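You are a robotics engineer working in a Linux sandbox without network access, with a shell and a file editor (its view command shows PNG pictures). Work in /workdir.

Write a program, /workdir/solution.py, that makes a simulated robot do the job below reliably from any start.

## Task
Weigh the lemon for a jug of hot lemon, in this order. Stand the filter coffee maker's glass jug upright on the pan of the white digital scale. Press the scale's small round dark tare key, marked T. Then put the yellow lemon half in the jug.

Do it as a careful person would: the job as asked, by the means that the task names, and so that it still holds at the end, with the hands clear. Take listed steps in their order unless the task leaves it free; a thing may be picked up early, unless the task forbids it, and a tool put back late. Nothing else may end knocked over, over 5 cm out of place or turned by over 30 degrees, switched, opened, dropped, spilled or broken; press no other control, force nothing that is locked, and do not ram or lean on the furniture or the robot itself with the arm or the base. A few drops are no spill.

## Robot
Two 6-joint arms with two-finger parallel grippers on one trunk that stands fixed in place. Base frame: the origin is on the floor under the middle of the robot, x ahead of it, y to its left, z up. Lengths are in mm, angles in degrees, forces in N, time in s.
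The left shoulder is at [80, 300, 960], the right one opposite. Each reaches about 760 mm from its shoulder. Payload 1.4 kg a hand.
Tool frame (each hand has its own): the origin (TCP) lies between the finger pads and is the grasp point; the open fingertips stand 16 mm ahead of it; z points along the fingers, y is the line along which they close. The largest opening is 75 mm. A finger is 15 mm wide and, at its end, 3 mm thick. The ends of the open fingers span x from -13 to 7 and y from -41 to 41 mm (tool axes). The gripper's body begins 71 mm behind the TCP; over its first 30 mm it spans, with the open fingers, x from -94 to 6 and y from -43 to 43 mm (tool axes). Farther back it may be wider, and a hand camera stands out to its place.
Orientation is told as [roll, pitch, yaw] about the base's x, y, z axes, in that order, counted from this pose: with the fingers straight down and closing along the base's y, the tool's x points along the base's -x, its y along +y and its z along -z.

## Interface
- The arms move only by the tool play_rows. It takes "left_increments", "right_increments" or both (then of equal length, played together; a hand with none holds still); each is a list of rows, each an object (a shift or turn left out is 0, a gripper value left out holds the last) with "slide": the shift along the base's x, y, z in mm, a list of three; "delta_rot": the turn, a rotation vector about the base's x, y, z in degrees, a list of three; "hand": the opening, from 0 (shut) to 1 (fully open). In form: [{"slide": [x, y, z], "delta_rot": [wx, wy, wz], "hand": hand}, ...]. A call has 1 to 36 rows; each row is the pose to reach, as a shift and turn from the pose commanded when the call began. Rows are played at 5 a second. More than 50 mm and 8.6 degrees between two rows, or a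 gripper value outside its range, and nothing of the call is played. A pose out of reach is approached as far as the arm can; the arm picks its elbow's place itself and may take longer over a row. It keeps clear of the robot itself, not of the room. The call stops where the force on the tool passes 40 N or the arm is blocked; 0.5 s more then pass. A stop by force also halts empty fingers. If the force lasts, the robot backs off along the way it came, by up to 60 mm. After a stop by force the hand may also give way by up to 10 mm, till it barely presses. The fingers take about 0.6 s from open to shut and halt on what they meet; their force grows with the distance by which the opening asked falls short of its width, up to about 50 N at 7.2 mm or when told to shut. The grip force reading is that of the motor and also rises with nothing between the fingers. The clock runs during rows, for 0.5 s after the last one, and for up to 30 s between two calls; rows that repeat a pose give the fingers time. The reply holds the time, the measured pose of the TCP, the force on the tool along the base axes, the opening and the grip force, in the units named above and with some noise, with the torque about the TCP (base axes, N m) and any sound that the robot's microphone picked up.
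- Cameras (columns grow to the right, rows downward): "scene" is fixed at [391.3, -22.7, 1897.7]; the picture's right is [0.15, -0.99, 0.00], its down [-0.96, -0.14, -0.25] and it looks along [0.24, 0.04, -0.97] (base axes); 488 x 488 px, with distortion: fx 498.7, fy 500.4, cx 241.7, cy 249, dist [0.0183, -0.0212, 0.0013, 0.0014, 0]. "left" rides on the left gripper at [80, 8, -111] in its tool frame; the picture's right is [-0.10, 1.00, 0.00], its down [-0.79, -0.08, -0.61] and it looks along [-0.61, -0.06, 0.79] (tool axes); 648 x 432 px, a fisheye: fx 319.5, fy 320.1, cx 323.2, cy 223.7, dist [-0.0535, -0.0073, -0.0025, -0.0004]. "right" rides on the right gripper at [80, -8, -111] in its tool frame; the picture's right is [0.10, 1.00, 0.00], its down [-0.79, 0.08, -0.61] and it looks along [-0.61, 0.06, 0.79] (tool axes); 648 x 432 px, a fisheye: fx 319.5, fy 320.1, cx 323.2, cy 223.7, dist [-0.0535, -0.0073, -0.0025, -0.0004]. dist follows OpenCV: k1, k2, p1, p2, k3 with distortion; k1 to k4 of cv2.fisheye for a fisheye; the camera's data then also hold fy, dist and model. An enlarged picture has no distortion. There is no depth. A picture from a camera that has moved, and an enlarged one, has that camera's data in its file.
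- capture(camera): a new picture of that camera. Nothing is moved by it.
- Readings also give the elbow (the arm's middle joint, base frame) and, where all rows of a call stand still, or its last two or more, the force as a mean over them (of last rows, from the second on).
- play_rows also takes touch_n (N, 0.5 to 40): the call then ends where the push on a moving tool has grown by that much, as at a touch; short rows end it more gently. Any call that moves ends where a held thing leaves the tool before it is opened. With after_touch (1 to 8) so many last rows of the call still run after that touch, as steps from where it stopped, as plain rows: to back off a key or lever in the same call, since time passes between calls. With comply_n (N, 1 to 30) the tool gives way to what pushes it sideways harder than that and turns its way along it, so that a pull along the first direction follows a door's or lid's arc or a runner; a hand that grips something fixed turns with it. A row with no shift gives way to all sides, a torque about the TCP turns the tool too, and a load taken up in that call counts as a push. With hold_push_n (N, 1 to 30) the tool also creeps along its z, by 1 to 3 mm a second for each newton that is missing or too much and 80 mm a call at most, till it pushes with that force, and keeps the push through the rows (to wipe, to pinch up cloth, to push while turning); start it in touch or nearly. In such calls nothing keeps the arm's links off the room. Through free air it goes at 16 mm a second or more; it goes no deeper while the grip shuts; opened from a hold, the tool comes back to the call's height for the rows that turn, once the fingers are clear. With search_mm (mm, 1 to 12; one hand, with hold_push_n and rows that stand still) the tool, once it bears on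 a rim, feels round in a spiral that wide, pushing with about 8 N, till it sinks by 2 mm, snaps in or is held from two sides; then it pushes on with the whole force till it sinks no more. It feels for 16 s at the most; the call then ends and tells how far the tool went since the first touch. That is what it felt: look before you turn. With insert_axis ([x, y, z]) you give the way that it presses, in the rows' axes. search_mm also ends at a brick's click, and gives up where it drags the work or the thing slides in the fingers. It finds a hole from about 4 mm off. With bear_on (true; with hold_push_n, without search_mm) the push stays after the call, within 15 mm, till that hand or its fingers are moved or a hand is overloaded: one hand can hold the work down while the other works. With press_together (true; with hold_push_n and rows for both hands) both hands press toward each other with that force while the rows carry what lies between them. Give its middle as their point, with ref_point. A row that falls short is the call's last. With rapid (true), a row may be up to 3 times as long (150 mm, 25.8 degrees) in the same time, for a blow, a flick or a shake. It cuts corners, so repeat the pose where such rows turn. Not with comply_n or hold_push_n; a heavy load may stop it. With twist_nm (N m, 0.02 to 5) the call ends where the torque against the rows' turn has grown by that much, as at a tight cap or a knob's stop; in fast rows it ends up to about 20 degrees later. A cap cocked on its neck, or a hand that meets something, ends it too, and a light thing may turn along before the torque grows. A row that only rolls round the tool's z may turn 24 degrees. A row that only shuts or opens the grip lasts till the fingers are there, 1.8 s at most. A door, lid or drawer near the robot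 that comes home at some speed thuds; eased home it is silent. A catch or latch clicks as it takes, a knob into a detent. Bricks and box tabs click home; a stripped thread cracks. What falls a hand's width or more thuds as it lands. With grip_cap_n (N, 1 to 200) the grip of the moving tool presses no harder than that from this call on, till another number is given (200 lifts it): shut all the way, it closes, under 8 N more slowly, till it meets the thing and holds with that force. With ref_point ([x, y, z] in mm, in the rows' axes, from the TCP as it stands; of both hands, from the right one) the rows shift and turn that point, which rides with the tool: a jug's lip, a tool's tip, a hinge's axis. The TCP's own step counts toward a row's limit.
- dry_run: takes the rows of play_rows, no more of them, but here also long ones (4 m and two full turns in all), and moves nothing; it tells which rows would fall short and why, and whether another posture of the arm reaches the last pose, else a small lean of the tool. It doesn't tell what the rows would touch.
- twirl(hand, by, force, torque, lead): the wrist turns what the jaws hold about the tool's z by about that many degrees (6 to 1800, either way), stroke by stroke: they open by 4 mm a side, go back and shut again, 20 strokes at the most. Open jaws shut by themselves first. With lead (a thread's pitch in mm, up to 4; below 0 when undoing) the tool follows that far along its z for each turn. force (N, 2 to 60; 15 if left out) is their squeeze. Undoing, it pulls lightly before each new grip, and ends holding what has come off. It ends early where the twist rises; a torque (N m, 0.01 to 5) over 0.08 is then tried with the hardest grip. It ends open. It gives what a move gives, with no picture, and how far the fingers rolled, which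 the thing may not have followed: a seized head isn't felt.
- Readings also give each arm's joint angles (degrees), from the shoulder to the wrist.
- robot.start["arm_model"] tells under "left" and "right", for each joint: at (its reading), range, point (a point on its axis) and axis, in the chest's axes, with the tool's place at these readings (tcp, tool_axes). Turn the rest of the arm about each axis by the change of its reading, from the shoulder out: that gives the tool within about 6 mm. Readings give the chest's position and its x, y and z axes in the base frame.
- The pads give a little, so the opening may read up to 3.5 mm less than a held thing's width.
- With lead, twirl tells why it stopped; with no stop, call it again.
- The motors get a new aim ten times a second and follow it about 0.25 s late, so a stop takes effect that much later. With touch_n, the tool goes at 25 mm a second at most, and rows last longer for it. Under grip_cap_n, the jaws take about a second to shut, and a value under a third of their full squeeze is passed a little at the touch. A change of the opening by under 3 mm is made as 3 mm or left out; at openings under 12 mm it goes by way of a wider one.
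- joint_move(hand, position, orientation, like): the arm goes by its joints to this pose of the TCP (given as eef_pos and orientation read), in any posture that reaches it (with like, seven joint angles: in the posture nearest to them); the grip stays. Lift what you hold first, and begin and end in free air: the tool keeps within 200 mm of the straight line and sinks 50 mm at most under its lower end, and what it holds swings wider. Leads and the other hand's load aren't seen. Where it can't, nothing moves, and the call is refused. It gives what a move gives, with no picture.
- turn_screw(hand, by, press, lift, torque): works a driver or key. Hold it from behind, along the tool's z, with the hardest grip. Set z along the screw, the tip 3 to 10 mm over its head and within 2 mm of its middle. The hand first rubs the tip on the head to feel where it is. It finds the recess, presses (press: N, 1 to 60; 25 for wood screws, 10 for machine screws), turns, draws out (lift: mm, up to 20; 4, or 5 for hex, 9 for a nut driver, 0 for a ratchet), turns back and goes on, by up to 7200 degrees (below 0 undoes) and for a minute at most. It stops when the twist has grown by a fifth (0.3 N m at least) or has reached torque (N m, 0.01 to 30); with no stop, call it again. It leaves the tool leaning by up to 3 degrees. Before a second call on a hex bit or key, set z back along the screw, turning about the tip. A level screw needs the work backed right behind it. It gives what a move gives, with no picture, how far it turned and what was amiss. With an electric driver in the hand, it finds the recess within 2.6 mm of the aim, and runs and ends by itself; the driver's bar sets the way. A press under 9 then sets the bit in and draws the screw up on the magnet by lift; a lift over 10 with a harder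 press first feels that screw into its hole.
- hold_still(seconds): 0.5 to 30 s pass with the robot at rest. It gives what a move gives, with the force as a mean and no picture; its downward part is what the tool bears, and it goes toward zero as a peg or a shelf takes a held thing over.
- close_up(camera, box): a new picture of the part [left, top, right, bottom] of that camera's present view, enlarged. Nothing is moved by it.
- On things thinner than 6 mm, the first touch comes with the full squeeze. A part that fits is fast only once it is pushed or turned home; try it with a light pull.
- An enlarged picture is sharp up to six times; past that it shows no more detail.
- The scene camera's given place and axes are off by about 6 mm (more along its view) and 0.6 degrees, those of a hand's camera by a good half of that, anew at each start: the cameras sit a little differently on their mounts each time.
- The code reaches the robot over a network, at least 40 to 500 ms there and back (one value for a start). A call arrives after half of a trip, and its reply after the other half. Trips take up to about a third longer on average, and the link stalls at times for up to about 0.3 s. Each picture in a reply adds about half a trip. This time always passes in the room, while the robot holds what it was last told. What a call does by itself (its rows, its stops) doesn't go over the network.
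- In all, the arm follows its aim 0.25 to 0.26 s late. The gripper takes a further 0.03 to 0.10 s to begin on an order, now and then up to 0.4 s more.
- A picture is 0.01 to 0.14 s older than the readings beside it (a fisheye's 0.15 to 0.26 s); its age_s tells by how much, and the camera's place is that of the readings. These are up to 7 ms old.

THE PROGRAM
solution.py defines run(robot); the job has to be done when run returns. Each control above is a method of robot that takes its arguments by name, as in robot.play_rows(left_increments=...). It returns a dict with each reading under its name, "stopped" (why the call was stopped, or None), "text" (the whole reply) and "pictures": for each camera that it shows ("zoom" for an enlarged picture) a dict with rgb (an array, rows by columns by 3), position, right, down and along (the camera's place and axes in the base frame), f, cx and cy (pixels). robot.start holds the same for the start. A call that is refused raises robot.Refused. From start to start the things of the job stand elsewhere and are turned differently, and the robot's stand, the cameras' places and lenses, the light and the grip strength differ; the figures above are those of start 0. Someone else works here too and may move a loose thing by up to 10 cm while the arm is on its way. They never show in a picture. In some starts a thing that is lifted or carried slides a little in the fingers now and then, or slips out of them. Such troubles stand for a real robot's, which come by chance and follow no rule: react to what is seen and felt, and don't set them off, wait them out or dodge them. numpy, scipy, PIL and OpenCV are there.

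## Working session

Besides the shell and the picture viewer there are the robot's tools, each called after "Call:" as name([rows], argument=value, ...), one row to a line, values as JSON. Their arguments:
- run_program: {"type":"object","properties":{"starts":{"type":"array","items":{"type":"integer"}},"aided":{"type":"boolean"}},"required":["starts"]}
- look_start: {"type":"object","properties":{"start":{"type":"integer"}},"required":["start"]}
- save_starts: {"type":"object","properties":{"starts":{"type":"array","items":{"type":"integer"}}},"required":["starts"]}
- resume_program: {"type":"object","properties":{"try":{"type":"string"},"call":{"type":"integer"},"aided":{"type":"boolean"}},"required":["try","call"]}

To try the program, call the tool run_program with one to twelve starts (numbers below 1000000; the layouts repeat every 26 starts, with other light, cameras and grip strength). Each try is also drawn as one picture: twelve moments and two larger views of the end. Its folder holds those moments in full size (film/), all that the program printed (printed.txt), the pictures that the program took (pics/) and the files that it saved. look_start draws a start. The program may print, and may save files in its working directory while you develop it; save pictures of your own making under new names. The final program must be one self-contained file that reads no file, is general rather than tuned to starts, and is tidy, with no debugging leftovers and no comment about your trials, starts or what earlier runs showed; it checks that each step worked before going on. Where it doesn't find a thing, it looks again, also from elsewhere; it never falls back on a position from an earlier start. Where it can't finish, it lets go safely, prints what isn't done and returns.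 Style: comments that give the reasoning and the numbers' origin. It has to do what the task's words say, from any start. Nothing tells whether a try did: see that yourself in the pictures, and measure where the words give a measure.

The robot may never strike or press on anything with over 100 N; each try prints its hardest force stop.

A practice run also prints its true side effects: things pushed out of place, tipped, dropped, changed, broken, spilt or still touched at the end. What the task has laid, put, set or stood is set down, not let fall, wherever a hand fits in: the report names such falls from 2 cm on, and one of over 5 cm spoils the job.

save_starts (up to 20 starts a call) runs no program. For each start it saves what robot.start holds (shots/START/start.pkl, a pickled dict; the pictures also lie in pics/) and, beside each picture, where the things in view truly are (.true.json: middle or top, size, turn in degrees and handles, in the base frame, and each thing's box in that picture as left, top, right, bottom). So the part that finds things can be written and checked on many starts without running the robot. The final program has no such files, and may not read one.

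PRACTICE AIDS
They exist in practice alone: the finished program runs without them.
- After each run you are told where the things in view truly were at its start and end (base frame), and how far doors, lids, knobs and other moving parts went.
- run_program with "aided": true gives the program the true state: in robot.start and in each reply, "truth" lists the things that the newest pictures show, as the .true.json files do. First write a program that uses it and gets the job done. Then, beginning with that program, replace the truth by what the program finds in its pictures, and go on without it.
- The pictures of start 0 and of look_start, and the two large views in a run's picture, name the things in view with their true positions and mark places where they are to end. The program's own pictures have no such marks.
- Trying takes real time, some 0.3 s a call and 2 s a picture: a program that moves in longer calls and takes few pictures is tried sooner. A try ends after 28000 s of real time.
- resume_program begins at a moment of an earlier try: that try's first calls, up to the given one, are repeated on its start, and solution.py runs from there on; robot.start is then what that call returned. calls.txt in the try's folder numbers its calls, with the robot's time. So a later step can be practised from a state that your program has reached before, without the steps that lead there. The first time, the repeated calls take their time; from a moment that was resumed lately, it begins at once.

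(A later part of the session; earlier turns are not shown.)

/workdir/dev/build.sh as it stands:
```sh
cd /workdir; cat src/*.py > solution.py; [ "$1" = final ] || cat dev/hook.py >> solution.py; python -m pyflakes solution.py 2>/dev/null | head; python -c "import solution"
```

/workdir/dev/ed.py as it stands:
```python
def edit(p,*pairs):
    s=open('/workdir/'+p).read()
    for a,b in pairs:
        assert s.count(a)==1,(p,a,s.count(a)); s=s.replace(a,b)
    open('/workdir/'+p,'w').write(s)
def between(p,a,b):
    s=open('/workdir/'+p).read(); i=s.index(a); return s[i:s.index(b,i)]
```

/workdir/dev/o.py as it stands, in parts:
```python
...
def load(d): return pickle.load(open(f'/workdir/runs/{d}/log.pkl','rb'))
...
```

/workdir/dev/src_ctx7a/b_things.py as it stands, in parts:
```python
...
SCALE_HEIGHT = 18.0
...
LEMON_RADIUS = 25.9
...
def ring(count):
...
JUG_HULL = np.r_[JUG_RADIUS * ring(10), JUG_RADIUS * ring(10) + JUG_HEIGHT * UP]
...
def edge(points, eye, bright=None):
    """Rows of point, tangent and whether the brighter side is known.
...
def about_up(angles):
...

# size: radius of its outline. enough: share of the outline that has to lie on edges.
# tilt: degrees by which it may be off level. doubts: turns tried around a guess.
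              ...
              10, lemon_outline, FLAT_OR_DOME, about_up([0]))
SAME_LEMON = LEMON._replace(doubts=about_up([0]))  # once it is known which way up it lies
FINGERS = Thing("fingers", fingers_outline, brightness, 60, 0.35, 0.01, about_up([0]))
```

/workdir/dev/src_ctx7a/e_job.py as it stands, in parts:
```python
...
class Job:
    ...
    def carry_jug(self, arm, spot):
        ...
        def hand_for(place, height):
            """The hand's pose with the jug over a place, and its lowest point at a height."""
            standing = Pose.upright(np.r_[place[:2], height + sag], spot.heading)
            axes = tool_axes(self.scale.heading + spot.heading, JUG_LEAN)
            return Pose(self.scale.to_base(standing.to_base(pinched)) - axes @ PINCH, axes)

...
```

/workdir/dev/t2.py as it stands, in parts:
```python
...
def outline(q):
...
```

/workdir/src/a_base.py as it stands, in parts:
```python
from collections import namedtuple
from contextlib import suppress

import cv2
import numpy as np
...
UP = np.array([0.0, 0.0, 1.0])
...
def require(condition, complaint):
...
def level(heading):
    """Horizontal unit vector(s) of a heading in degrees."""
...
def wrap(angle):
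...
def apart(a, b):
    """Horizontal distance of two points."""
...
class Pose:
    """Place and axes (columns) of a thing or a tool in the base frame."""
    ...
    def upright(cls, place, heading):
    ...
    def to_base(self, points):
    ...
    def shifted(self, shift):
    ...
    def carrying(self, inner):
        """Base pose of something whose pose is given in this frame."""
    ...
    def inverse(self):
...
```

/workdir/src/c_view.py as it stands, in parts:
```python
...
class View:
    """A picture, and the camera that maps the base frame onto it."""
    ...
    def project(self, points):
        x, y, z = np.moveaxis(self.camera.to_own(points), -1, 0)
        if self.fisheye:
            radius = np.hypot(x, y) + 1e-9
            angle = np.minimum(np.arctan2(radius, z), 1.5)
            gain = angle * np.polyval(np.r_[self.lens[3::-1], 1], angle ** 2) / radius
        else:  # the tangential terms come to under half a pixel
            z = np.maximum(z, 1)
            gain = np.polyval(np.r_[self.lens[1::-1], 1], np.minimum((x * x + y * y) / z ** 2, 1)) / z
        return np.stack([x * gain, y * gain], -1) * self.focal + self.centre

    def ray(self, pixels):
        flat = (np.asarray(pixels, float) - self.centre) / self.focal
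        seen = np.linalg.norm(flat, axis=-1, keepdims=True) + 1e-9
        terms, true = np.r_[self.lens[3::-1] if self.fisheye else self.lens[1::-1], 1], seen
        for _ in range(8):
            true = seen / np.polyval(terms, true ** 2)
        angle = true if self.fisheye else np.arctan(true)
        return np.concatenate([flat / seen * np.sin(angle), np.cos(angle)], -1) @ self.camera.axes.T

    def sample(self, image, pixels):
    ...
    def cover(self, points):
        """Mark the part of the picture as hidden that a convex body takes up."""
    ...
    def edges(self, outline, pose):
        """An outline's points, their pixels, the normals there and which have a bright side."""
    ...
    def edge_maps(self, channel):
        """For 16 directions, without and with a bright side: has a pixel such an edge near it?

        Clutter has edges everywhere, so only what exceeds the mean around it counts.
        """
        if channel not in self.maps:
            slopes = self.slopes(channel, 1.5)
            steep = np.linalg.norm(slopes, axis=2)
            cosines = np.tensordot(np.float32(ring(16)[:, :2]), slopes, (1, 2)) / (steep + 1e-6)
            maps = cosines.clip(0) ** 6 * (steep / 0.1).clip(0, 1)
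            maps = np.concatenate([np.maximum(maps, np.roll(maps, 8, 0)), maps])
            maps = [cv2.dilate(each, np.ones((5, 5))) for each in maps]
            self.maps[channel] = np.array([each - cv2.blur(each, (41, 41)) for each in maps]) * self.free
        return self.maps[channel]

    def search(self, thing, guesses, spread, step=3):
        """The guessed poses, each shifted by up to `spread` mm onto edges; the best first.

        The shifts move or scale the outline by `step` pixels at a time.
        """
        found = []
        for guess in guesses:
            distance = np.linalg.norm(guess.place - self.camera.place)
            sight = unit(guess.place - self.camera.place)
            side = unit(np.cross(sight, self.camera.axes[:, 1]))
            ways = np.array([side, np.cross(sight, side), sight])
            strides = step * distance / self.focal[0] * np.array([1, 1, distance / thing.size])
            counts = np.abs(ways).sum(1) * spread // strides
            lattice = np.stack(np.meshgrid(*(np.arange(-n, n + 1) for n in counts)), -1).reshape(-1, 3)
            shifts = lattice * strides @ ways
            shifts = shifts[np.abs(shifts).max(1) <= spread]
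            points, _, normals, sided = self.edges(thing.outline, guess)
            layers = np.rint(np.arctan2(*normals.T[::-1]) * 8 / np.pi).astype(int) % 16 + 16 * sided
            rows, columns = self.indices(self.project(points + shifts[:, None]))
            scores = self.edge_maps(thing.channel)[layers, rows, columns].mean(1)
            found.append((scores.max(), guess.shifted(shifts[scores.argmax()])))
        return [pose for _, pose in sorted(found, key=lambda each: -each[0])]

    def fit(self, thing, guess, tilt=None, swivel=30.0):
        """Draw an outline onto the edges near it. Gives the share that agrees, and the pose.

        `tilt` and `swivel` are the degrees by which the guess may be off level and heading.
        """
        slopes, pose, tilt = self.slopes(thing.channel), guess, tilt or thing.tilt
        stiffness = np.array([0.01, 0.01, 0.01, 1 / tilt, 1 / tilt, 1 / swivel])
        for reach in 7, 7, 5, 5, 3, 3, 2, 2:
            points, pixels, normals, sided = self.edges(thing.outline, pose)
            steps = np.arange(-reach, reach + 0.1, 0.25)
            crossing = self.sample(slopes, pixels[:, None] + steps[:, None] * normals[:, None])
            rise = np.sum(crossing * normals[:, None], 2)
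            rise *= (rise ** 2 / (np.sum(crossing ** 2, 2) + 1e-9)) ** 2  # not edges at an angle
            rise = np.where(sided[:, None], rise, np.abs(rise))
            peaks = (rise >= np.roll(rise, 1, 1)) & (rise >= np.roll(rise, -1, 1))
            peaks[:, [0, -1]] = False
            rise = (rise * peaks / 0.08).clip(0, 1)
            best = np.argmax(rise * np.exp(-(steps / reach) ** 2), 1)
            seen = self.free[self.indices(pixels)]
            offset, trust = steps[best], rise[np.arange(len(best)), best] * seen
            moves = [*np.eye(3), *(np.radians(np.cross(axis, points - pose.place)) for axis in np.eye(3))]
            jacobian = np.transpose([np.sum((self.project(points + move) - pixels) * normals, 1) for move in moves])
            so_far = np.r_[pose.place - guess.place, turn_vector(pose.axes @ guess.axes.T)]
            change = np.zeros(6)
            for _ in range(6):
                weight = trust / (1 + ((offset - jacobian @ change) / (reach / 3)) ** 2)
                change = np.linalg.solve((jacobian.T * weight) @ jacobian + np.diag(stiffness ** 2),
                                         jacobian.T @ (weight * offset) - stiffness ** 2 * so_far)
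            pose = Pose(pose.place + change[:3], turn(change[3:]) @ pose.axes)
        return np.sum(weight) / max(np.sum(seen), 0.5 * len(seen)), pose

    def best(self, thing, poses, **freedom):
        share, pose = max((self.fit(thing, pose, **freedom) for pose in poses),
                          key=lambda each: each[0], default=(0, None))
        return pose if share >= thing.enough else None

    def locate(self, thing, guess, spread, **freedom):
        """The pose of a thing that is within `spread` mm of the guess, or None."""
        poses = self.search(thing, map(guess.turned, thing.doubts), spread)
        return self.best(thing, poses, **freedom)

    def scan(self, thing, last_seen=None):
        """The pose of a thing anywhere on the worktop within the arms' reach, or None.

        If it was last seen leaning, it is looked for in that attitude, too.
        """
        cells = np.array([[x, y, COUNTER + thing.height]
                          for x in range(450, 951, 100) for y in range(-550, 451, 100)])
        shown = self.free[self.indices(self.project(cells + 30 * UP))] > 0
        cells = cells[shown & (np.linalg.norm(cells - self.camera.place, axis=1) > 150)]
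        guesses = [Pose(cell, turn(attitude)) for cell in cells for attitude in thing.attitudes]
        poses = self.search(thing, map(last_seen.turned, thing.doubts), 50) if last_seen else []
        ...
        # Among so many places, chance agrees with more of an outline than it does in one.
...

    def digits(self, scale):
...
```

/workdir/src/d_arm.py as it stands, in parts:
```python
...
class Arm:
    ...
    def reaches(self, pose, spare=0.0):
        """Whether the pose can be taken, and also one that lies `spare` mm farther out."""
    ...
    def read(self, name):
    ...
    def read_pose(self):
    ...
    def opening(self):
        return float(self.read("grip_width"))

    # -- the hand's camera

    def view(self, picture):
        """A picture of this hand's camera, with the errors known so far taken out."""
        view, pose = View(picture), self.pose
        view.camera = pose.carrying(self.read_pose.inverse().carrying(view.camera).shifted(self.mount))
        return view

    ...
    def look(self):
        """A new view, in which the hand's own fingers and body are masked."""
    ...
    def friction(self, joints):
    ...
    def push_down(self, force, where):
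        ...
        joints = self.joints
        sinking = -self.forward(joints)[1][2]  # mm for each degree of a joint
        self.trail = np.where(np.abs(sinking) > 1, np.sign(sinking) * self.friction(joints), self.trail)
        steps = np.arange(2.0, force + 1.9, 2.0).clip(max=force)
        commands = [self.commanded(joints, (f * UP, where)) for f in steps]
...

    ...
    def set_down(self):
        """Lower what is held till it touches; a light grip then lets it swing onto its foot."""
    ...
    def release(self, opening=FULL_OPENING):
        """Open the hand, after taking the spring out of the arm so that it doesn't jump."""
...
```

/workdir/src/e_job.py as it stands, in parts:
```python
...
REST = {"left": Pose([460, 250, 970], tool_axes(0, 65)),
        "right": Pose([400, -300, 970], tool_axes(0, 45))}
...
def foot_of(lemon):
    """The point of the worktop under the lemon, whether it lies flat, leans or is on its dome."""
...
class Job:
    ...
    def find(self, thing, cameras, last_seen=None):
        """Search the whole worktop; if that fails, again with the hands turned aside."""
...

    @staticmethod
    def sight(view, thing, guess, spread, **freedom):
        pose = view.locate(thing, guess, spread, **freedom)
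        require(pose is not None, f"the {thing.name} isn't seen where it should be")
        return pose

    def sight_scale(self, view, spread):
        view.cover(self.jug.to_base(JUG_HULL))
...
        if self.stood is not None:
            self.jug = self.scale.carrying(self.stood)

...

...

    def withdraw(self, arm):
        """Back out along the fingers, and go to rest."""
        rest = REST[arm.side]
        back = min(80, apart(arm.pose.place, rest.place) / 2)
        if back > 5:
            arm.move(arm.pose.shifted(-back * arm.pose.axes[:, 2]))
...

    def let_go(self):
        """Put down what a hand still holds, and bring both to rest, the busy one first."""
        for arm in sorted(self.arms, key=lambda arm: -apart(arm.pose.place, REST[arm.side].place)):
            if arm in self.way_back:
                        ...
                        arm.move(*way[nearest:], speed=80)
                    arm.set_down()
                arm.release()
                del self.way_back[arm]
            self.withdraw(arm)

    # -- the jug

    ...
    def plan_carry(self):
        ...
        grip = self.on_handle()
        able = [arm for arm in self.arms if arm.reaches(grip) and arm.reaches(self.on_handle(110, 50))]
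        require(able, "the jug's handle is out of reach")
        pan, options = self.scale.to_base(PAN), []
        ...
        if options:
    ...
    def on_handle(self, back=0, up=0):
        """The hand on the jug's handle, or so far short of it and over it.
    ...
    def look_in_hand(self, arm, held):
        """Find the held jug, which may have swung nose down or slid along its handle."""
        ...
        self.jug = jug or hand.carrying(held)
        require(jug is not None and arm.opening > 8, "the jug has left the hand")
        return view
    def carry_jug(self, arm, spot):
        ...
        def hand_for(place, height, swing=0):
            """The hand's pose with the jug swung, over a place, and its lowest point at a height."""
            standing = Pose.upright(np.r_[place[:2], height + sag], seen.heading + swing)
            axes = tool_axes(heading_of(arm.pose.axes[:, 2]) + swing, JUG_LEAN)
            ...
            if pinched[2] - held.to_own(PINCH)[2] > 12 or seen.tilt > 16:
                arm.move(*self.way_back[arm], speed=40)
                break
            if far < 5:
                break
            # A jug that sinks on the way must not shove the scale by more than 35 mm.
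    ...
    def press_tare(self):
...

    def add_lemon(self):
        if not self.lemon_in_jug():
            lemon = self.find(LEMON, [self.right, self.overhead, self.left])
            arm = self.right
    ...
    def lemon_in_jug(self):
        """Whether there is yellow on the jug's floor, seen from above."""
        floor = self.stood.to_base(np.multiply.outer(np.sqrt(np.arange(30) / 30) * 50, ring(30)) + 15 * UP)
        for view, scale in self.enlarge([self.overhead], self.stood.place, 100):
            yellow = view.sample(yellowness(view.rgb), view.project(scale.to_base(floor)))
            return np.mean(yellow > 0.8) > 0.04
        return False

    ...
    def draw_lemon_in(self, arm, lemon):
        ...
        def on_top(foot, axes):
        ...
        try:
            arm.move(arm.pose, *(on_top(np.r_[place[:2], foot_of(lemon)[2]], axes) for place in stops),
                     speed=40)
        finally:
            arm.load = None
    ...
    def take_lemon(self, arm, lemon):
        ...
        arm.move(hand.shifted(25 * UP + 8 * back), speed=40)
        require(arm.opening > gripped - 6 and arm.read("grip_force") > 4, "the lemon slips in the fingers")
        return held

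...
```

View /workdir/dev/a.png

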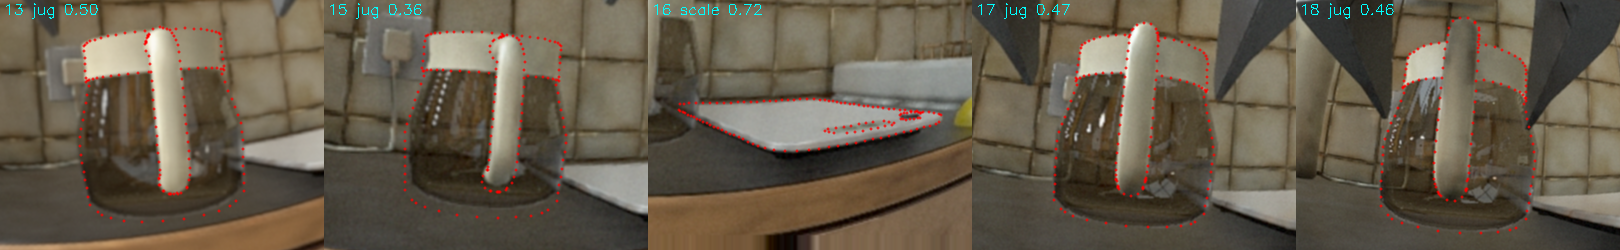

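```bash
cd /workdir && python - <<'E'
exec(open('/workdir/dev/ed.py').read())
edit('src/a_base.py',
("from collections import namedtuple\n",'''"""Weigh a lemon: stand the glass jug on the scale, press the tare key, put the lemon half in.

Seeing. The scale, the jug and the lemon are each described by the outline that they show from
a given eye. That outline is searched for among a picture's edges and then fitted to them, which
gives the thing's place and attitude from one picture.

Moving. The joints are soft and their readings are some degrees off. So commands allow for
friction and load, the hand's true tilt is taken from the room's lines, and every fine move goes
by a fresh picture from the hand that makes it.

Checking. The display tells whether each step has worked: three digits with the jug on the pan
("300 g"), one after the tare key ("0 g") and two with the lemon in the jug ("40 g"). After a
setback the hands put down what they hold, go to rest, and the step begins again with a new look.

Lengths are in mm, angles in degrees and forces in N; places are in the base frame unless said.
"""

from collections import namedtuple
from contextlib import suppress
'''),
("from contextlib import suppress\nfrom contextlib import suppress\n","from contextlib import suppress\n"))
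s=open('src/a_base.py').read().rstrip('\n')+'\n'; open('src/a_base.py','w').write(s)
s=open('src/b_things.py').read().lstrip('\n'); open('src/b_things.py','w').write('\n\n'+s)
edit('src/b_things.py',
(between('src/b_things.py','# size: radius of its outline','SAME_LEMON ='),
'''# channel: in which its edges are sought. size: radius of its outline.
# enough: share of the outline that has to lie on edges. It is lowest for the jug, whose tinted
#     glass hardly shows against a dark worktop; clutter alone gives 0.2 to 0.3.
# tilt: degrees by which it may be off level. doubts: turns tried around a guess.
# For a search of the whole worktop: the height of its origin there, a rough outline that is
#     tried in each attitude, and the turns from those.
Thing = namedtuple("Thing", "name outline channel size enough tilt doubts "
                            "height rough attitudes turns", defaults=[None] * 4)
SCALE = Thing("scale", scale_outline, brightness, size=140, enough=0.45, tilt=1,
              doubts=about_up([-3, 0, 3]), height=SCALE_HEIGHT, rough=scale_outline,
              attitudes=about_up(range(0, 180, 10)), turns=about_up([-4, 0, 4, 176, 180, 184]))
JUG = Thing("jug", jug_outline, brightness, size=70, enough=0.35, tilt=1,
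            doubts=about_up([-6, 0, 6]), height=25, rough=body_outline,
            attitudes=about_up([0]), turns=about_up(range(-120, 120, 4)))
FLAT_OR_DOME = [0 * UP, [180, 0, 0]]
LEMON = Thing("lemon", lemon_outline, yellowness, size=LEMON_RADIUS, enough=0.4, tilt=30,
              doubts=[*FLAT_OR_DOME, *90 * ring(4)], height=10, rough=lemon_outline,
              attitudes=FLAT_OR_DOME, turns=about_up([0]))
'''),
('''FINGERS = Thing("fingers", fingers_outline, brightness, 60, 0.35, 0.01, about_up([0]))''',
'''FINGERS = Thing("fingers", fingers_outline, brightness, size=60, enough=0.35, tilt=0.01,
                doubts=about_up([0]))'''))
edit('src/c_view.py',
('''            gain = np.polyval(np.r_[self.lens[1::-1], 1], np.minimum((x * x + y * y) / z ** 2, 1)) / z
''','''            square = np.minimum((x * x + y * y) / z ** 2, 1)
            gain = np.polyval(np.r_[self.lens[1::-1], 1], square) / z
'''),
('''    def ray(self, pixels):
''','''    def ray(self, pixels):
        """Directions of pixels in the base frame; the lens's formula is undone by iteration."""
'''),
('''        return np.concatenate([flat / seen * np.sin(angle), np.cos(angle)], -1) @ self.camera.axes.T
''','''        own = np.concatenate([flat / seen * np.sin(angle), np.cos(angle)], -1)
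        return own @ self.camera.axes.T
'''),
('''            self.maps[channel] = np.array([each - cv2.blur(each, (41, 41)) for each in maps]) * self.free
''','''            maps = [each - cv2.blur(each, (41, 41)) for each in maps]
            self.maps[channel] = np.array(maps) * self.free
'''),
('''            lattice = np.stack(np.meshgrid(*(np.arange(-n, n + 1) for n in counts)), -1).reshape(-1, 3)
            shifts = lattice * strides @ ways
''','''            lattice = np.stack(np.meshgrid(*(np.arange(-n, n + 1) for n in counts)), -1)
            shifts = lattice.reshape(-1, 3) * strides @ ways
'''),
('''        for reach in 7, 7, 5, 5, 3, 3, 2, 2:
''','''        for reach in 7, 7, 5, 5, 3, 3, 2, 2:  # pixels
            # Across the outline at each of its points: the nearest clear edge.
'''),
('''            rise = (rise * peaks / 0.08).clip(0, 1)
''','''            rise = (rise * peaks / 0.08).clip(0, 1)  # 8 % a pixel is well over the grain
'''),
('''            moves = [*np.eye(3), *(np.radians(np.cross(axis, points - pose.place)) for axis in np.eye(3))]
            jacobian = np.transpose([np.sum((self.project(points + move) - pixels) * normals, 1) for move in moves])
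''','''            # Least squares for a shift and a turn, in which points count less the more they miss.
            turns = [np.radians(np.cross(axis, points - pose.place)) for axis in np.eye(3)]
            jacobian = np.transpose([np.sum((self.project(points + move) - pixels) * normals, 1)
                                     for move in [*np.eye(3), *turns]])
'''),
('''    def best(self, thing, poses, **freedom):
''','''    def best(self, thing, poses, **freedom):
        """The best fit from these poses, or None if too little of the outline agrees."""
'''),
('''        poses = self.search(thing, map(guess.turned, thing.doubts), spread)
        return self.best(thing, poses, **freedom)
''','''        poses = self.search(thing, map(guess.turned, thing.doubts), spread)
        pose = self.best(thing, poses, **freedom)
        # Along the line of sight the search is coarse; a fit that strays farther is on clutter.
        return pose if pose and np.abs(pose.place - guess.place).max() < spread + 40 else None
'''),
('''        return self.best(thing._replace(enough=thing.enough + 0.06), poses, tilt=last_seen and 3.0)
''','''        stricter = thing._replace(enough=thing.enough + 0.06)
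        return self.best(stricter, poses, tilt=3.0 if last_seen else None)
'''))
s=open('src/d_arm.py').read().lstrip('\n'); open('src/d_arm.py','w').write('\n\n'+s)
edit('src/d_arm.py',
('''        view.camera = pose.carrying(self.read_pose.inverse().carrying(view.camera).shifted(self.mount))
''','''        on_hand = self.read_pose.inverse().carrying(view.camera).shifted(self.mount)
        view.camera = pose.carrying(on_hand)
'''),
('''        self.trail = np.where(np.abs(sinking) > 1, np.sign(sinking) * self.friction(joints), self.trail)
''','''        moving = np.abs(sinking) > 1
        self.trail[moving] = (np.sign(sinking) * self.friction(joints))[moving]
'''))
edit('src/e_job.py',
('''        self.scale = self.sight(view, SCALE, Pose.upright(self.scale.place, self.scale.heading), spread)
''','''        guess = Pose.upright(self.scale.place, self.scale.heading)
        self.scale = self.sight(view, SCALE, guess, spread)
'''),
(between('src/e_job.py','        for arm in sorted(self.arms, key=lambda arm: -apart','                    arm.set_down()\n                arm.release()'),
'''        for arm in sorted(self.arms, key=lambda arm: -self.from_rest(arm)):
            if arm in self.way_back:
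                way, self.way_back[arm] = self.way_back[arm], []  # a blocked way is tried once
                if arm.holds:
                    if way:
                        distances = [np.linalg.norm(pose.place - arm.pose.place) for pose in way]
                        arm.move(*way[np.argmin(distances):], speed=80)
'''),
('''    def withdraw(self, arm):
        """Back out along the fingers, and go to rest."""
        rest = REST[arm.side]
        back = min(80, apart(arm.pose.place, rest.place) / 2)
''','''    @staticmethod
    def from_rest(arm):
        return apart(arm.pose.place, REST[arm.side].place)

    def withdraw(self, arm):
        """Back out along the fingers, and go to rest."""
        rest, back = REST[arm.side], min(80, self.from_rest(arm) / 2)
'''),
('''        able = [arm for arm in self.arms if arm.reaches(grip) and arm.reaches(self.on_handle(110, 50))]
''','''        able = [arm for arm in self.arms if arm.reaches(grip) and arm.reaches(self.on_handle(110))]
'''),
('''            """The hand's pose with the jug swung, over a place, and its lowest point at a height."""
''','''            """The hand's pose with the jug over a place, and its lowest point at a height."""
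'''),
('''                arm.move(*self.way_back[arm], speed=40)
                break
''','''                arm.move(*self.way_back[arm], speed=40)
                spot = Pose.upright(refuge, seen.heading)
                break
'''),
('''        arm.set_down()
        self.look_in_hand(arm, held)
        arm.release()
        del self.way_back[arm]
        self.jug = Pose.upright(self.jug.place, self.jug.heading)
''','''        arm.set_down()
        arm.release()
        del self.way_back[arm]
        self.jug = self.scale.carrying(spot)
'''),
('''        floor = self.stood.to_base(np.multiply.outer(np.sqrt(np.arange(30) / 30) * 50, ring(30)) + 15 * UP)
''','''        radii = 50 * np.sqrt(np.arange(30) / 30)  # rings of equal area
        floor = self.stood.to_base(np.multiply.outer(radii, ring(30)) + 15 * UP)
'''),
('''            return np.mean(yellow > 0.8) > 0.04
''','''            return np.mean(yellow > 0.8) > 0.04  # it covers a quarter, but the collar may hide some
'''),
('''            arm.move(arm.pose, *(on_top(np.r_[place[:2], foot_of(lemon)[2]], axes) for place in stops),
                     speed=40)
''','''            way = [on_top(np.r_[place[:2], foot_of(lemon)[2]], axes) for place in stops]
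            arm.move(arm.pose, *way, speed=40)
'''),
('''        require(arm.opening > gripped - 6 and arm.read("grip_force") > 4, "the lemon slips in the fingers")
''','''        require(arm.holds and arm.opening > gripped - 6, "the lemon slips in the fingers")
'''))
edit('src/d_arm.py',
('''        return float(self.read("grip_width"))
''','''        return float(self.read("grip_width"))

    @property
    def holds(self):
        """Whether the fingers press on something; the thinnest, the jug's handle, reads 12."""
        return self.opening > 8 and self.read("grip_force") > 4
'''))
edit('src/e_job.py',("require(jug is not None and arm.opening > 8,","require(jug is not None and arm.holds,"))
E
sh dev/build.sh final; awk 'length>100{print FILENAME":"FNR": "length}' src/*.py; wc -l solution.py; grep -n -B3 -A1 '^# ------' solution.py; sed -n '/^class Overhead/,/def press_tare/p' solution.py
```

```text
1272 solution.py
41-    return max(options, key=lambda option: option[0], default=(0, None))[1]
42-
43-
44:# ---------------------------------------------------------------- geometry
45-
--
126-        return float(np.degrees(np.arccos(np.clip(self.axes[2, 2], -1, 1))))
127-
128-
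129:# ---------------------------------------------------------------- the things
130-# Sizes are in mm, measured on pictures of the things. An outline function
--
304-                doubts=about_up([0]))
305-
306-
307:# ---------------------------------------------------------------- pictures
308-
--
516-        return round(count) if count > 0.5 and abs(count - round(count)) < 0.35 else None
517-
518-
519:# ---------------------------------------------------------------- the arms
520-
--
775-        return View(self.robot.close_up(camera="scene", box=box)["pictures"]["zoom"])
776-
777-
778:# ---------------------------------------------------------------- the job
779-
class Overhead:
    """The fixed camera, with the same ways of looking as an arm."""

    def __init__(self, robot):
        self.robot = robot

    def look(self):
        return View(self.robot.capture(camera="scene")["pictures"]["scene"])

    def close_up(self, box):
        return View(self.robot.close_up(camera="scene", box=box)["pictures"]["zoom"])


# ---------------------------------------------------------------- the job

ATTEMPTS = 10  # at each step

# Where a hand waits: short of the things, with all of the worktop in its camera's view.
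REST = {"left": Pose([460, 250, 970], tool_axes(0, 65)),
        "right": Pose([400, -300, 970], tool_axes(0, 45))}

# The hand on the jug's handle, in the jug's frame. Nearly level fingers pass under the filter.
# They go in till just short of the glass, so that their broad part lies on the straight bar.
JUG_LEAN = 70
JUG_GRIP = Pose([-78, 0, 72], tool_axes(0, JUG_LEAN))
PINCH = np.array([-8.0, 0.0, -22.0])  # where the bar then lies, in the tool frame
DRAW_OUT = 160.0  # drawn back by its handle, the jug clears the machine's foot after 135
JUG_WEIGHT = 2.94  # N; the scale shows 300 g
JUG_MASS_CENTRE = np.array([-8.0, 0.0, 60.0])
# The lemon's foot in the tool frame, when the back of an open finger lies on its top.
UNDER_FINGER = np.array([-2.0, 41 + LEMON_RADIUS, 9.0])


def fingertips_at(place, heading, lean):
    axes = tool_axes(heading, lean)
    return Pose(place - axes @ TIP, axes)


def foot_of(lemon):
    """The point of the worktop under the lemon, whether it lies flat, leans or is on its dome."""
    return lemon.place - np.sin(np.radians(min(lemon.tilt, 90))) * LEMON_RADIUS * UP


def off_scale(place):
    """The horizontal way from the scale to a place given in its frame; none on the scale."""
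    return np.r_[place[:2] - place[:2].clip(-SCALE_HALF, SCALE_HALF), 0]


def clear_of_scale(place, gap):
    """The nearest place on the worktop that is so far from the scale, in the scale's frame."""
    away = off_scale(place)
    clear = place + unit(away) * max(gap - np.linalg.norm(away), 0)
    return np.r_[clear[:2], -SCALE_HEIGHT]


class Job:
    """The three steps, each of which can be begun again after a setback.

    Each camera and arm places things up to 30 mm off in its own way. So every fine move
    goes by a picture from the hand that makes it, and the scale and the jug are kept as
    the last camera saw them.
    """

    def __init__(self, robot):
        self.left, self.right = self.arms = Arm(robot, "left"), Arm(robot, "right")
        self.overhead = Overhead(robot)
        self.scale = self.jug = self.hot_plate = None
        self.stood = None  # the jug in the scale's frame, once it stands on the pan
        self.way_back = {}  # for an arm that holds something: the poses to where it can let go

    # -- looking

    def find(self, thing, cameras, last_seen=None):
        """Search the whole worktop; if that fails, again with the hands turned aside."""
        for swing in 0, 30, -30:
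            for camera in cameras:
                if camera in self.arms:
                    camera.move(REST[camera.side].turned(swing * UP))
                pose = camera.look().scan(thing, last_seen)
                if pose is not None:
                    return pose
        raise Setback(f"the {thing.name} can't be found")

    @staticmethod
    def sight(view, thing, guess, spread, **freedom):
        pose = view.locate(thing, guess, spread, **freedom)
        require(pose is not None, f"the {thing.name} isn't seen where it should be")
        return pose

    def sight_scale(self, view, spread):
        view.cover(self.jug.to_base(JUG_HULL))
        guess = Pose.upright(self.scale.place, self.scale.heading)
        self.scale = self.sight(view, SCALE, guess, spread)
        if self.stood is not None:
            self.jug = self.scale.carrying(self.stood)

    def jug_on_scale(self):
        return self.scale.inverse().carrying(self.jug)

    def enlarge(self, cameras, middle, radius):
        """From each camera in turn: a close view of a part of the scale, and the scale in it."""
        for camera in cameras:
            view = camera.look()
            view.cover(self.jug.to_base(JUG_HULL))
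            scale = view.locate(SCALE, self.scale, 50)
            if scale is not None:
                around = view.project(scale.to_base(middle + radius * ring(8))).clip(0, view.size)
                yield camera.close_up([*around.min(0), *around.max(0)]), scale

    def digits_shown(self, *cameras):
        for view, scale in self.enlarge(cameras, DISPLAY, 45):
            digits = view.digits(scale)
            if digits is not None:
                return digits
        raise Setback("the display can't be read")

    # -- common moves

    def get_ready(self):
        for arm in self.arms:
            arm.go_by_joints(REST[arm.side])
            arm.calibrate()
            arm.level_look(heading_too=True)

    @staticmethod
    def from_rest(arm):
        return apart(arm.pose.place, REST[arm.side].place)

    def withdraw(self, arm):
        """Back out along the fingers, and go to rest."""
        rest, back = REST[arm.side], min(80, self.from_rest(arm) / 2)
        if back > 5:
            arm.move(arm.pose.shifted(-back * arm.pose.axes[:, 2]))
            arm.move(rest, opening=FULL_OPENING)
            arm.go_by_joints(rest)
            arm.level_look(heading_too=True)

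    def let_go(self):
        """Put down what a hand still holds, and bring both to rest, the busy one first."""
        for arm in sorted(self.arms, key=lambda arm: -self.from_rest(arm)):
            if arm in self.way_back:
                way, self.way_back[arm] = self.way_back[arm], []  # a blocked way is tried once
                if arm.holds:
                    if way:
                        distances = [np.linalg.norm(pose.place - arm.pose.place) for pose in way]
                        arm.move(*way[np.argmin(distances):], speed=80)
                    arm.set_down()
                arm.release()
                del self.way_back[arm]
            self.withdraw(arm)

    # -- the jug

    def stand_jug(self):
        self.scale = self.find(SCALE, [self.overhead, self.right, self.left])
        self.jug = self.find(JUG, [self.left, self.overhead, self.right], self.jug)
        if self.hot_plate is None:
            self.hot_plate = self.jug.place
        for _ in range(8):
            arm, spot = self.plan_carry()
            if arm is self.left:
                self.withdraw(self.right)
            else:  # its wrist swings far to the left behind the handle
                self.left.move(REST["left"].shifted([0, 120, 0]))
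            self.take_jug(arm)
            self.carry_jug(arm, spot)
            arm.move(arm.pose.shifted(-50 * arm.pose.axes[:, 2]), speed=60)
            arm.move(self.on_handle(110, 60))
            view = arm.level_look()
            self.jug = self.sight(view, JUG, self.jug, 30, tilt=2.0)
            self.sight_scale(view, 30)
            seen = self.jug_on_scale()
            # The jug stands on a ring 104 across, and the pan is 140 wide.
            if apart(seen.place, PAN) < 15 and seen.tilt < 6:
                self.let_go()
                require(self.digits_shown(self.overhead, self.right) == 3,
                        "the scale doesn't show the jug's weight")
                self.stood = seen
                return
        raise Setback("the jug doesn't stand on the pan")

    def plan_carry(self):
        """The arm that takes the jug, and where it is to stand it in the scale's frame."""
        grip = self.on_handle()
        able = [arm for arm in self.arms if arm.reaches(grip) and arm.reaches(self.on_handle(110))]
        require(able, "the jug's handle is out of reach")
        pan, options = self.scale.to_base(PAN), []
        for arm in able:
            # From 25 degrees to the left on, the handle leaves the key and the display free.
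            spot = Pose.upright(PAN, min(wrap(arm.bearing(pan) - self.scale.heading), -25))
            over_pan = self.scale.carrying(spot).carrying(JUG_GRIP).shifted(25 * UP)
            if arm.reaches(over_pan, spare=25):
                options.append((min(arm.elbow_at(grip), arm.elbow_at(over_pan)), (arm, spot)))
        if options:
            return best_of(options)
        # The pan is too far for the arm at the handle. So it stands the jug beside the scale,
        # as far forward as it comes out of the machine, with the handle between the arms.
        x, y, _ = self.scale.to_own(self.hot_plate)
        beside = [x - DRAW_OUT, np.copysign(SCALE_HALF[1] + JUG_RADIUS + 35, y), -SCALE_HEIGHT]
        return max(able, key=lambda arm: arm.elbow_at(grip)), Pose.upright(beside, -10)

    def in_machine(self):
        return apart(self.jug.place, self.hot_plate) < 70

    def on_handle(self, back=0, up=0):
        """The hand on the jug's handle, or so far short of it and over it.

        If the jug leans back, the fingers are steeper, or the camera would meet the worktop.
        """
        grip, ahead = self.jug.carrying(JUG_GRIP), level(self.jug.heading)
        too_flat = max(180 - grip.tilt - JUG_LEAN - 3, 0)
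        grip = grip.turned(1.5 * too_flat * np.cross(UP, ahead), about=grip.to_base(PINCH))
        return grip.shifted(up * UP - back * ahead)

    def take_jug(self, arm):
        for back, up, spread in (110, 50, 50), (55, 8, 15), (15, 0, 10):
            arm.move(self.on_handle(back, up), speed=60 + back / 2)
            view = arm.level_look()
            self.jug = self.sight(view, JUG, self.jug, spread)
            if up > 40 and not self.in_machine():
                self.sight_scale(view, spread)
        arm.move(self.on_handle(), speed=40)
        self.way_back[arm] = []
        arm.grip(0, force=200)
        require(8 < arm.opening < 22, "the fingers missed the jug's handle")  # it is 15 thick

    def look_in_hand(self, arm, held):
        """Find the held jug, which may have swung nose down or slid along its handle."""
        view, hand = arm.level_look(), arm.pose
        guesses = [hand.carrying(held.shifted(slid * -held.axes[:, 2]).turned([0, swung, 0], PINCH))
                   for slid in range(0, 46, 15) for swung in range(-12, 37, 6)]
        jug = view.best(JUG, view.search(JUG, guesses, 10)[:5], tilt=4.0, swivel=3.0)
        self.jug = jug or hand.carrying(held)
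        require(jug is not None and arm.holds, "the jug has left the hand")
        return view

    def carry_jug(self, arm, spot):
        """Carry the jug to a spot in the scale's frame, or a nearer one if it slides in the hand.

        It goes a finger's width over the surface, so that it can't fall far, and in short
        legs with a look after each.
        """
        held = arm.pose.inverse().carrying(self.jug)
        arm.load = -JUG_WEIGHT * UP, held.to_base(JUG_MASS_CENTRE)
        scale_unseen = self.in_machine()
        if self.in_machine():
            # The filter's holder is 20 mm over the rim, and the worktop 38 under the foot.
            out = self.jug.shifted(8 * UP - DRAW_OUT * level(self.jug.heading))
            # Turned to the right, the hand gets the scale into its view.
            turned = Pose.upright(out.place - 15 * UP, self.scale.heading + min(spot.heading, -25))
            self.way_back[arm] = [out.carrying(held.inverse())]
            arm.move(arm.pose.shifted(8 * UP), speed=30)
            arm.move(out.carrying(held.inverse()), turned.carrying(held.inverse()), speed=70)
        else:
            arm.move(arm.pose.shifted(20 * UP), speed=30)

        def hand_for(place, height, swing=0):
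            """The hand's pose with the jug over a place, and its lowest point at a height."""
            standing = Pose.upright(np.r_[place[:2], height + sag], seen.heading + swing)
            axes = tool_axes(heading_of(arm.pose.axes[:, 2]) + swing, JUG_LEAN)
            return Pose(self.scale.to_base(standing.to_base(pinched)) - axes @ PINCH, axes)

        for _ in range(20):
            view = self.look_in_hand(arm, held)
            # From lower than 35 mm the scale is seen edge on.
            if scale_unseen or view.camera.place[2] - self.scale.place[2] > 35:
                self.sight_scale(view, 50 if scale_unseen else 25)
                scale_unseen = False
            seen, pinch = self.jug_on_scale(), arm.pose.to_base(PINCH)
            # As it is set down by its handle, the jug rocks about 10 mm forward.
            pinched = self.jug.to_own(pinch) - [10, 0, 0]
            # Where it would come to stand, and how much lower than a straight one it hangs.
            here = self.scale.to_own(pinch) - turn(seen.heading * UP) @ pinched
            height = seen.to_base(JUG_HULL)[:, 2].min()
            sag = max(here[2] - height, 0)
            far, gap = apart(here, spot.place), np.linalg.norm(off_scale(here))
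            # The nearest place where the whole foot bears. A jug that has slid isn't lifted
            # on the way there, or it would be squeezed out at the top of its handle.
            refuge = clear_of_scale(here, JUG_RADIUS + 25) if gap else PAN
            self.way_back[arm] = [hand_for(refuge, height - 10)]
            if pinched[2] - held.to_own(PINCH)[2] > 12 or seen.tilt > 16:
                arm.move(*self.way_back[arm], speed=40)
                spot = Pose.upright(refuge, seen.heading)
                break
            if far < 5:
                break
            # A jug that sinks on the way must not shove the scale by more than 35 mm.
            stride = np.clip(gap - JUG_RADIUS + 35, 35, 100) if gap else 100
            part = min(stride / far, 1)
            goal = here + part * (spot.place - here)
            by_scale = min(gap, np.linalg.norm(off_scale(goal))) < JUG_RADIUS + 25
            if by_scale and gap and height < 7:  # it rises before it goes over the scale's edge
                part, goal = 0, here
            swing = part * wrap(spot.heading - seen.heading)
            arm.move(hand_for(goal, 14 if by_scale else 14 - SCALE_HEIGHT, swing),
                     speed=np.clip(far, 30, 90))
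        arm.set_down()
        arm.release()
        del self.way_back[arm]
        self.jug = self.scale.carrying(spot)

    # -- the tare key

    def press_tare(self):
```

```bash
cd /workdir && python - <<'E'
exec(open('/workdir/dev/ed.py').read())
edit('src/e_job.py',
(between('src/e_job.py','    def sight_scale(self, view, spread):','    def jug_on_scale'),
'''    def note_scale(self, scale):
        self.scale = scale
        if self.stood is not None:
            self.jug = scale.carrying(self.stood)

    def find_scale(self):
        """Search for the scale. If it hasn't been moved, an earlier and closer sight is kept."""
        found = self.find(SCALE, [self.overhead, self.right, self.left], self.scale)
        if self.stood is None or apart(found.place, self.scale.place) > 40:
            self.note_scale(Pose.upright(found.place, found.heading))

    def sight_scale(self, view, spread):
        view.cover(self.jug.to_base(JUG_HULL))
        guess = Pose.upright(self.scale.place, self.scale.heading)
        self.note_scale(self.sight(view, SCALE, guess, spread))

'''),
("        self.scale = self.find(SCALE, [self.overhead, self.right, self.left])\n","        self.find_scale()\n"),
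("    def press_tare(self):\n","    def press_tare(self):\n        self.find_scale()\n"),
("    def add_lemon(self):\n","    def add_lemon(self):\n        self.find_scale()\n"))
E
cat > dev/y8.py <<'E'
import sys,glob,re; A=sys.argv[1:]; sys.argv=['x']
exec(open('/workdir/dev/o.py').read())
from multiprocessing import Pool
_b=View.best
def best(s,th,poses,**k):
    r=sorted(((round(float(a),2),p) for a,p in (s.fit(th,p,**k) for p in poses)),key=lambda e:-e[0]); s.r=r; return r[0][1]
View.best=best
def one(d):
    st,V,M=load(d)
    E=[e for e in V if e['thing']=='scale' and e['pic'].get('model')!='fisheye' and e.get('guess') is not None]
    if not E: return d
    e=E[-1]; v=View(e['pic']); t0=time.time(); p=v.scan(SCALE); t=time.time()-t0
    other=[a for a,q in v.r if apart(q.place,p.place)>15 or abs(wrap(q.heading-p.heading))>10]
    return f"{d[1:]} {v.r[0][0]} {p.place-e['pose'][0]} h{p.heading:.0f} 2nd {other[:1]} {t:.1f}s"
ds=[x.split('/')[-1] for a in A for x in sorted(glob.glob(f'/workdir/runs/{a}_*'))]
with Pool(2) as p:
    for r in p.map(one,ds): print(r)
E
python dev/y8.py 024 029 030
```

```text
24_start10 0.76 [-0.  -0.1 -0.3] h0 2nd [0.56] 2.4s
24_start11 0.8 [ 0.   0.1 -0.3] h-0 2nd [0.61] 2.4s
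24_start14 0.73 [ 0.2 -0.3 -1.7] h-0 2nd [0.56] 2.5s
24_start15 0.79 [ 0.2  0.1 -0.8] h-0 2nd [0.61] 2.5s
24_start17 0.8 [-0.1  0.1 -3. ] h-0 2nd [0.66] 2.4s
24_start21 0.76 [-0.  -0.1  0.2] h0 2nd [0.58] 2.2s
24_start23 0.75 [ 0.1  0.  -1. ] h0 2nd [0.58] 2.5s
24_start25 0.77 [-0.2 -0.  -0.3] h1 2nd [0.59] 2.7s
24_start5 0.81 [-0.1 -0.   0. ] h0 2nd [0.59] 2.5s
24_start6 0.78 [-0.1  0.1 -0. ] h0 2nd [0.62] 2.0s
24_start7 0.81 [-0.2  0.1  0.2] h0 2nd [0.65] 2.4s
24_start9 0.81 [ 0.  -0.1 -0.7] h0 2nd [0.64] 2.6s
29_start16 0.84 [ 0.1 -0.2 -2.6] h-0 2nd [0.65] 2.2s
29_start17 0.79 [-0.1  0.1 -2.8] h-0 2nd [0.67] 2.4s
29_start18 0.84 [ 0.  -0.1 -0.1] h-0 2nd [0.35] 2.2s
29_start22 0.82 [-0.1 -0.   0.4] h0 2nd [0.64] 2.5s
29_start25 0.8 [ 0.1 -0.1 -0.7] h0 2nd [0.61] 2.5s
29_start5 0.83 [ 0.2 -0.  -0.1] h0 2nd [0.61] 2.5s
30_start12 0.77 [-0.1 -0.   0.7] h0 2nd [0.59] 2.7s
30_start20 0.8 [ 0.2 -0.2 -0.9] h-0 2nd [0.66] 2.1s
30_start5 0.81 [ 0.2 -0.  -1.2] h0 2nd [0.62] 2.3s
30_start7 0.78 [-0.6  0.2  0.8] h0 2nd [0.66] 2.4s
```

```bash
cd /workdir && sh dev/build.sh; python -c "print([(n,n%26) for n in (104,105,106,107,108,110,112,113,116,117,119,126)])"
```

```text
[(104, 0), (105, 1), (106, 2), (107, 3), (108, 4), (110, 6), (112, 8), (113, 9), (116, 12), (117, 13), (119, 15), (126, 22)]
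```

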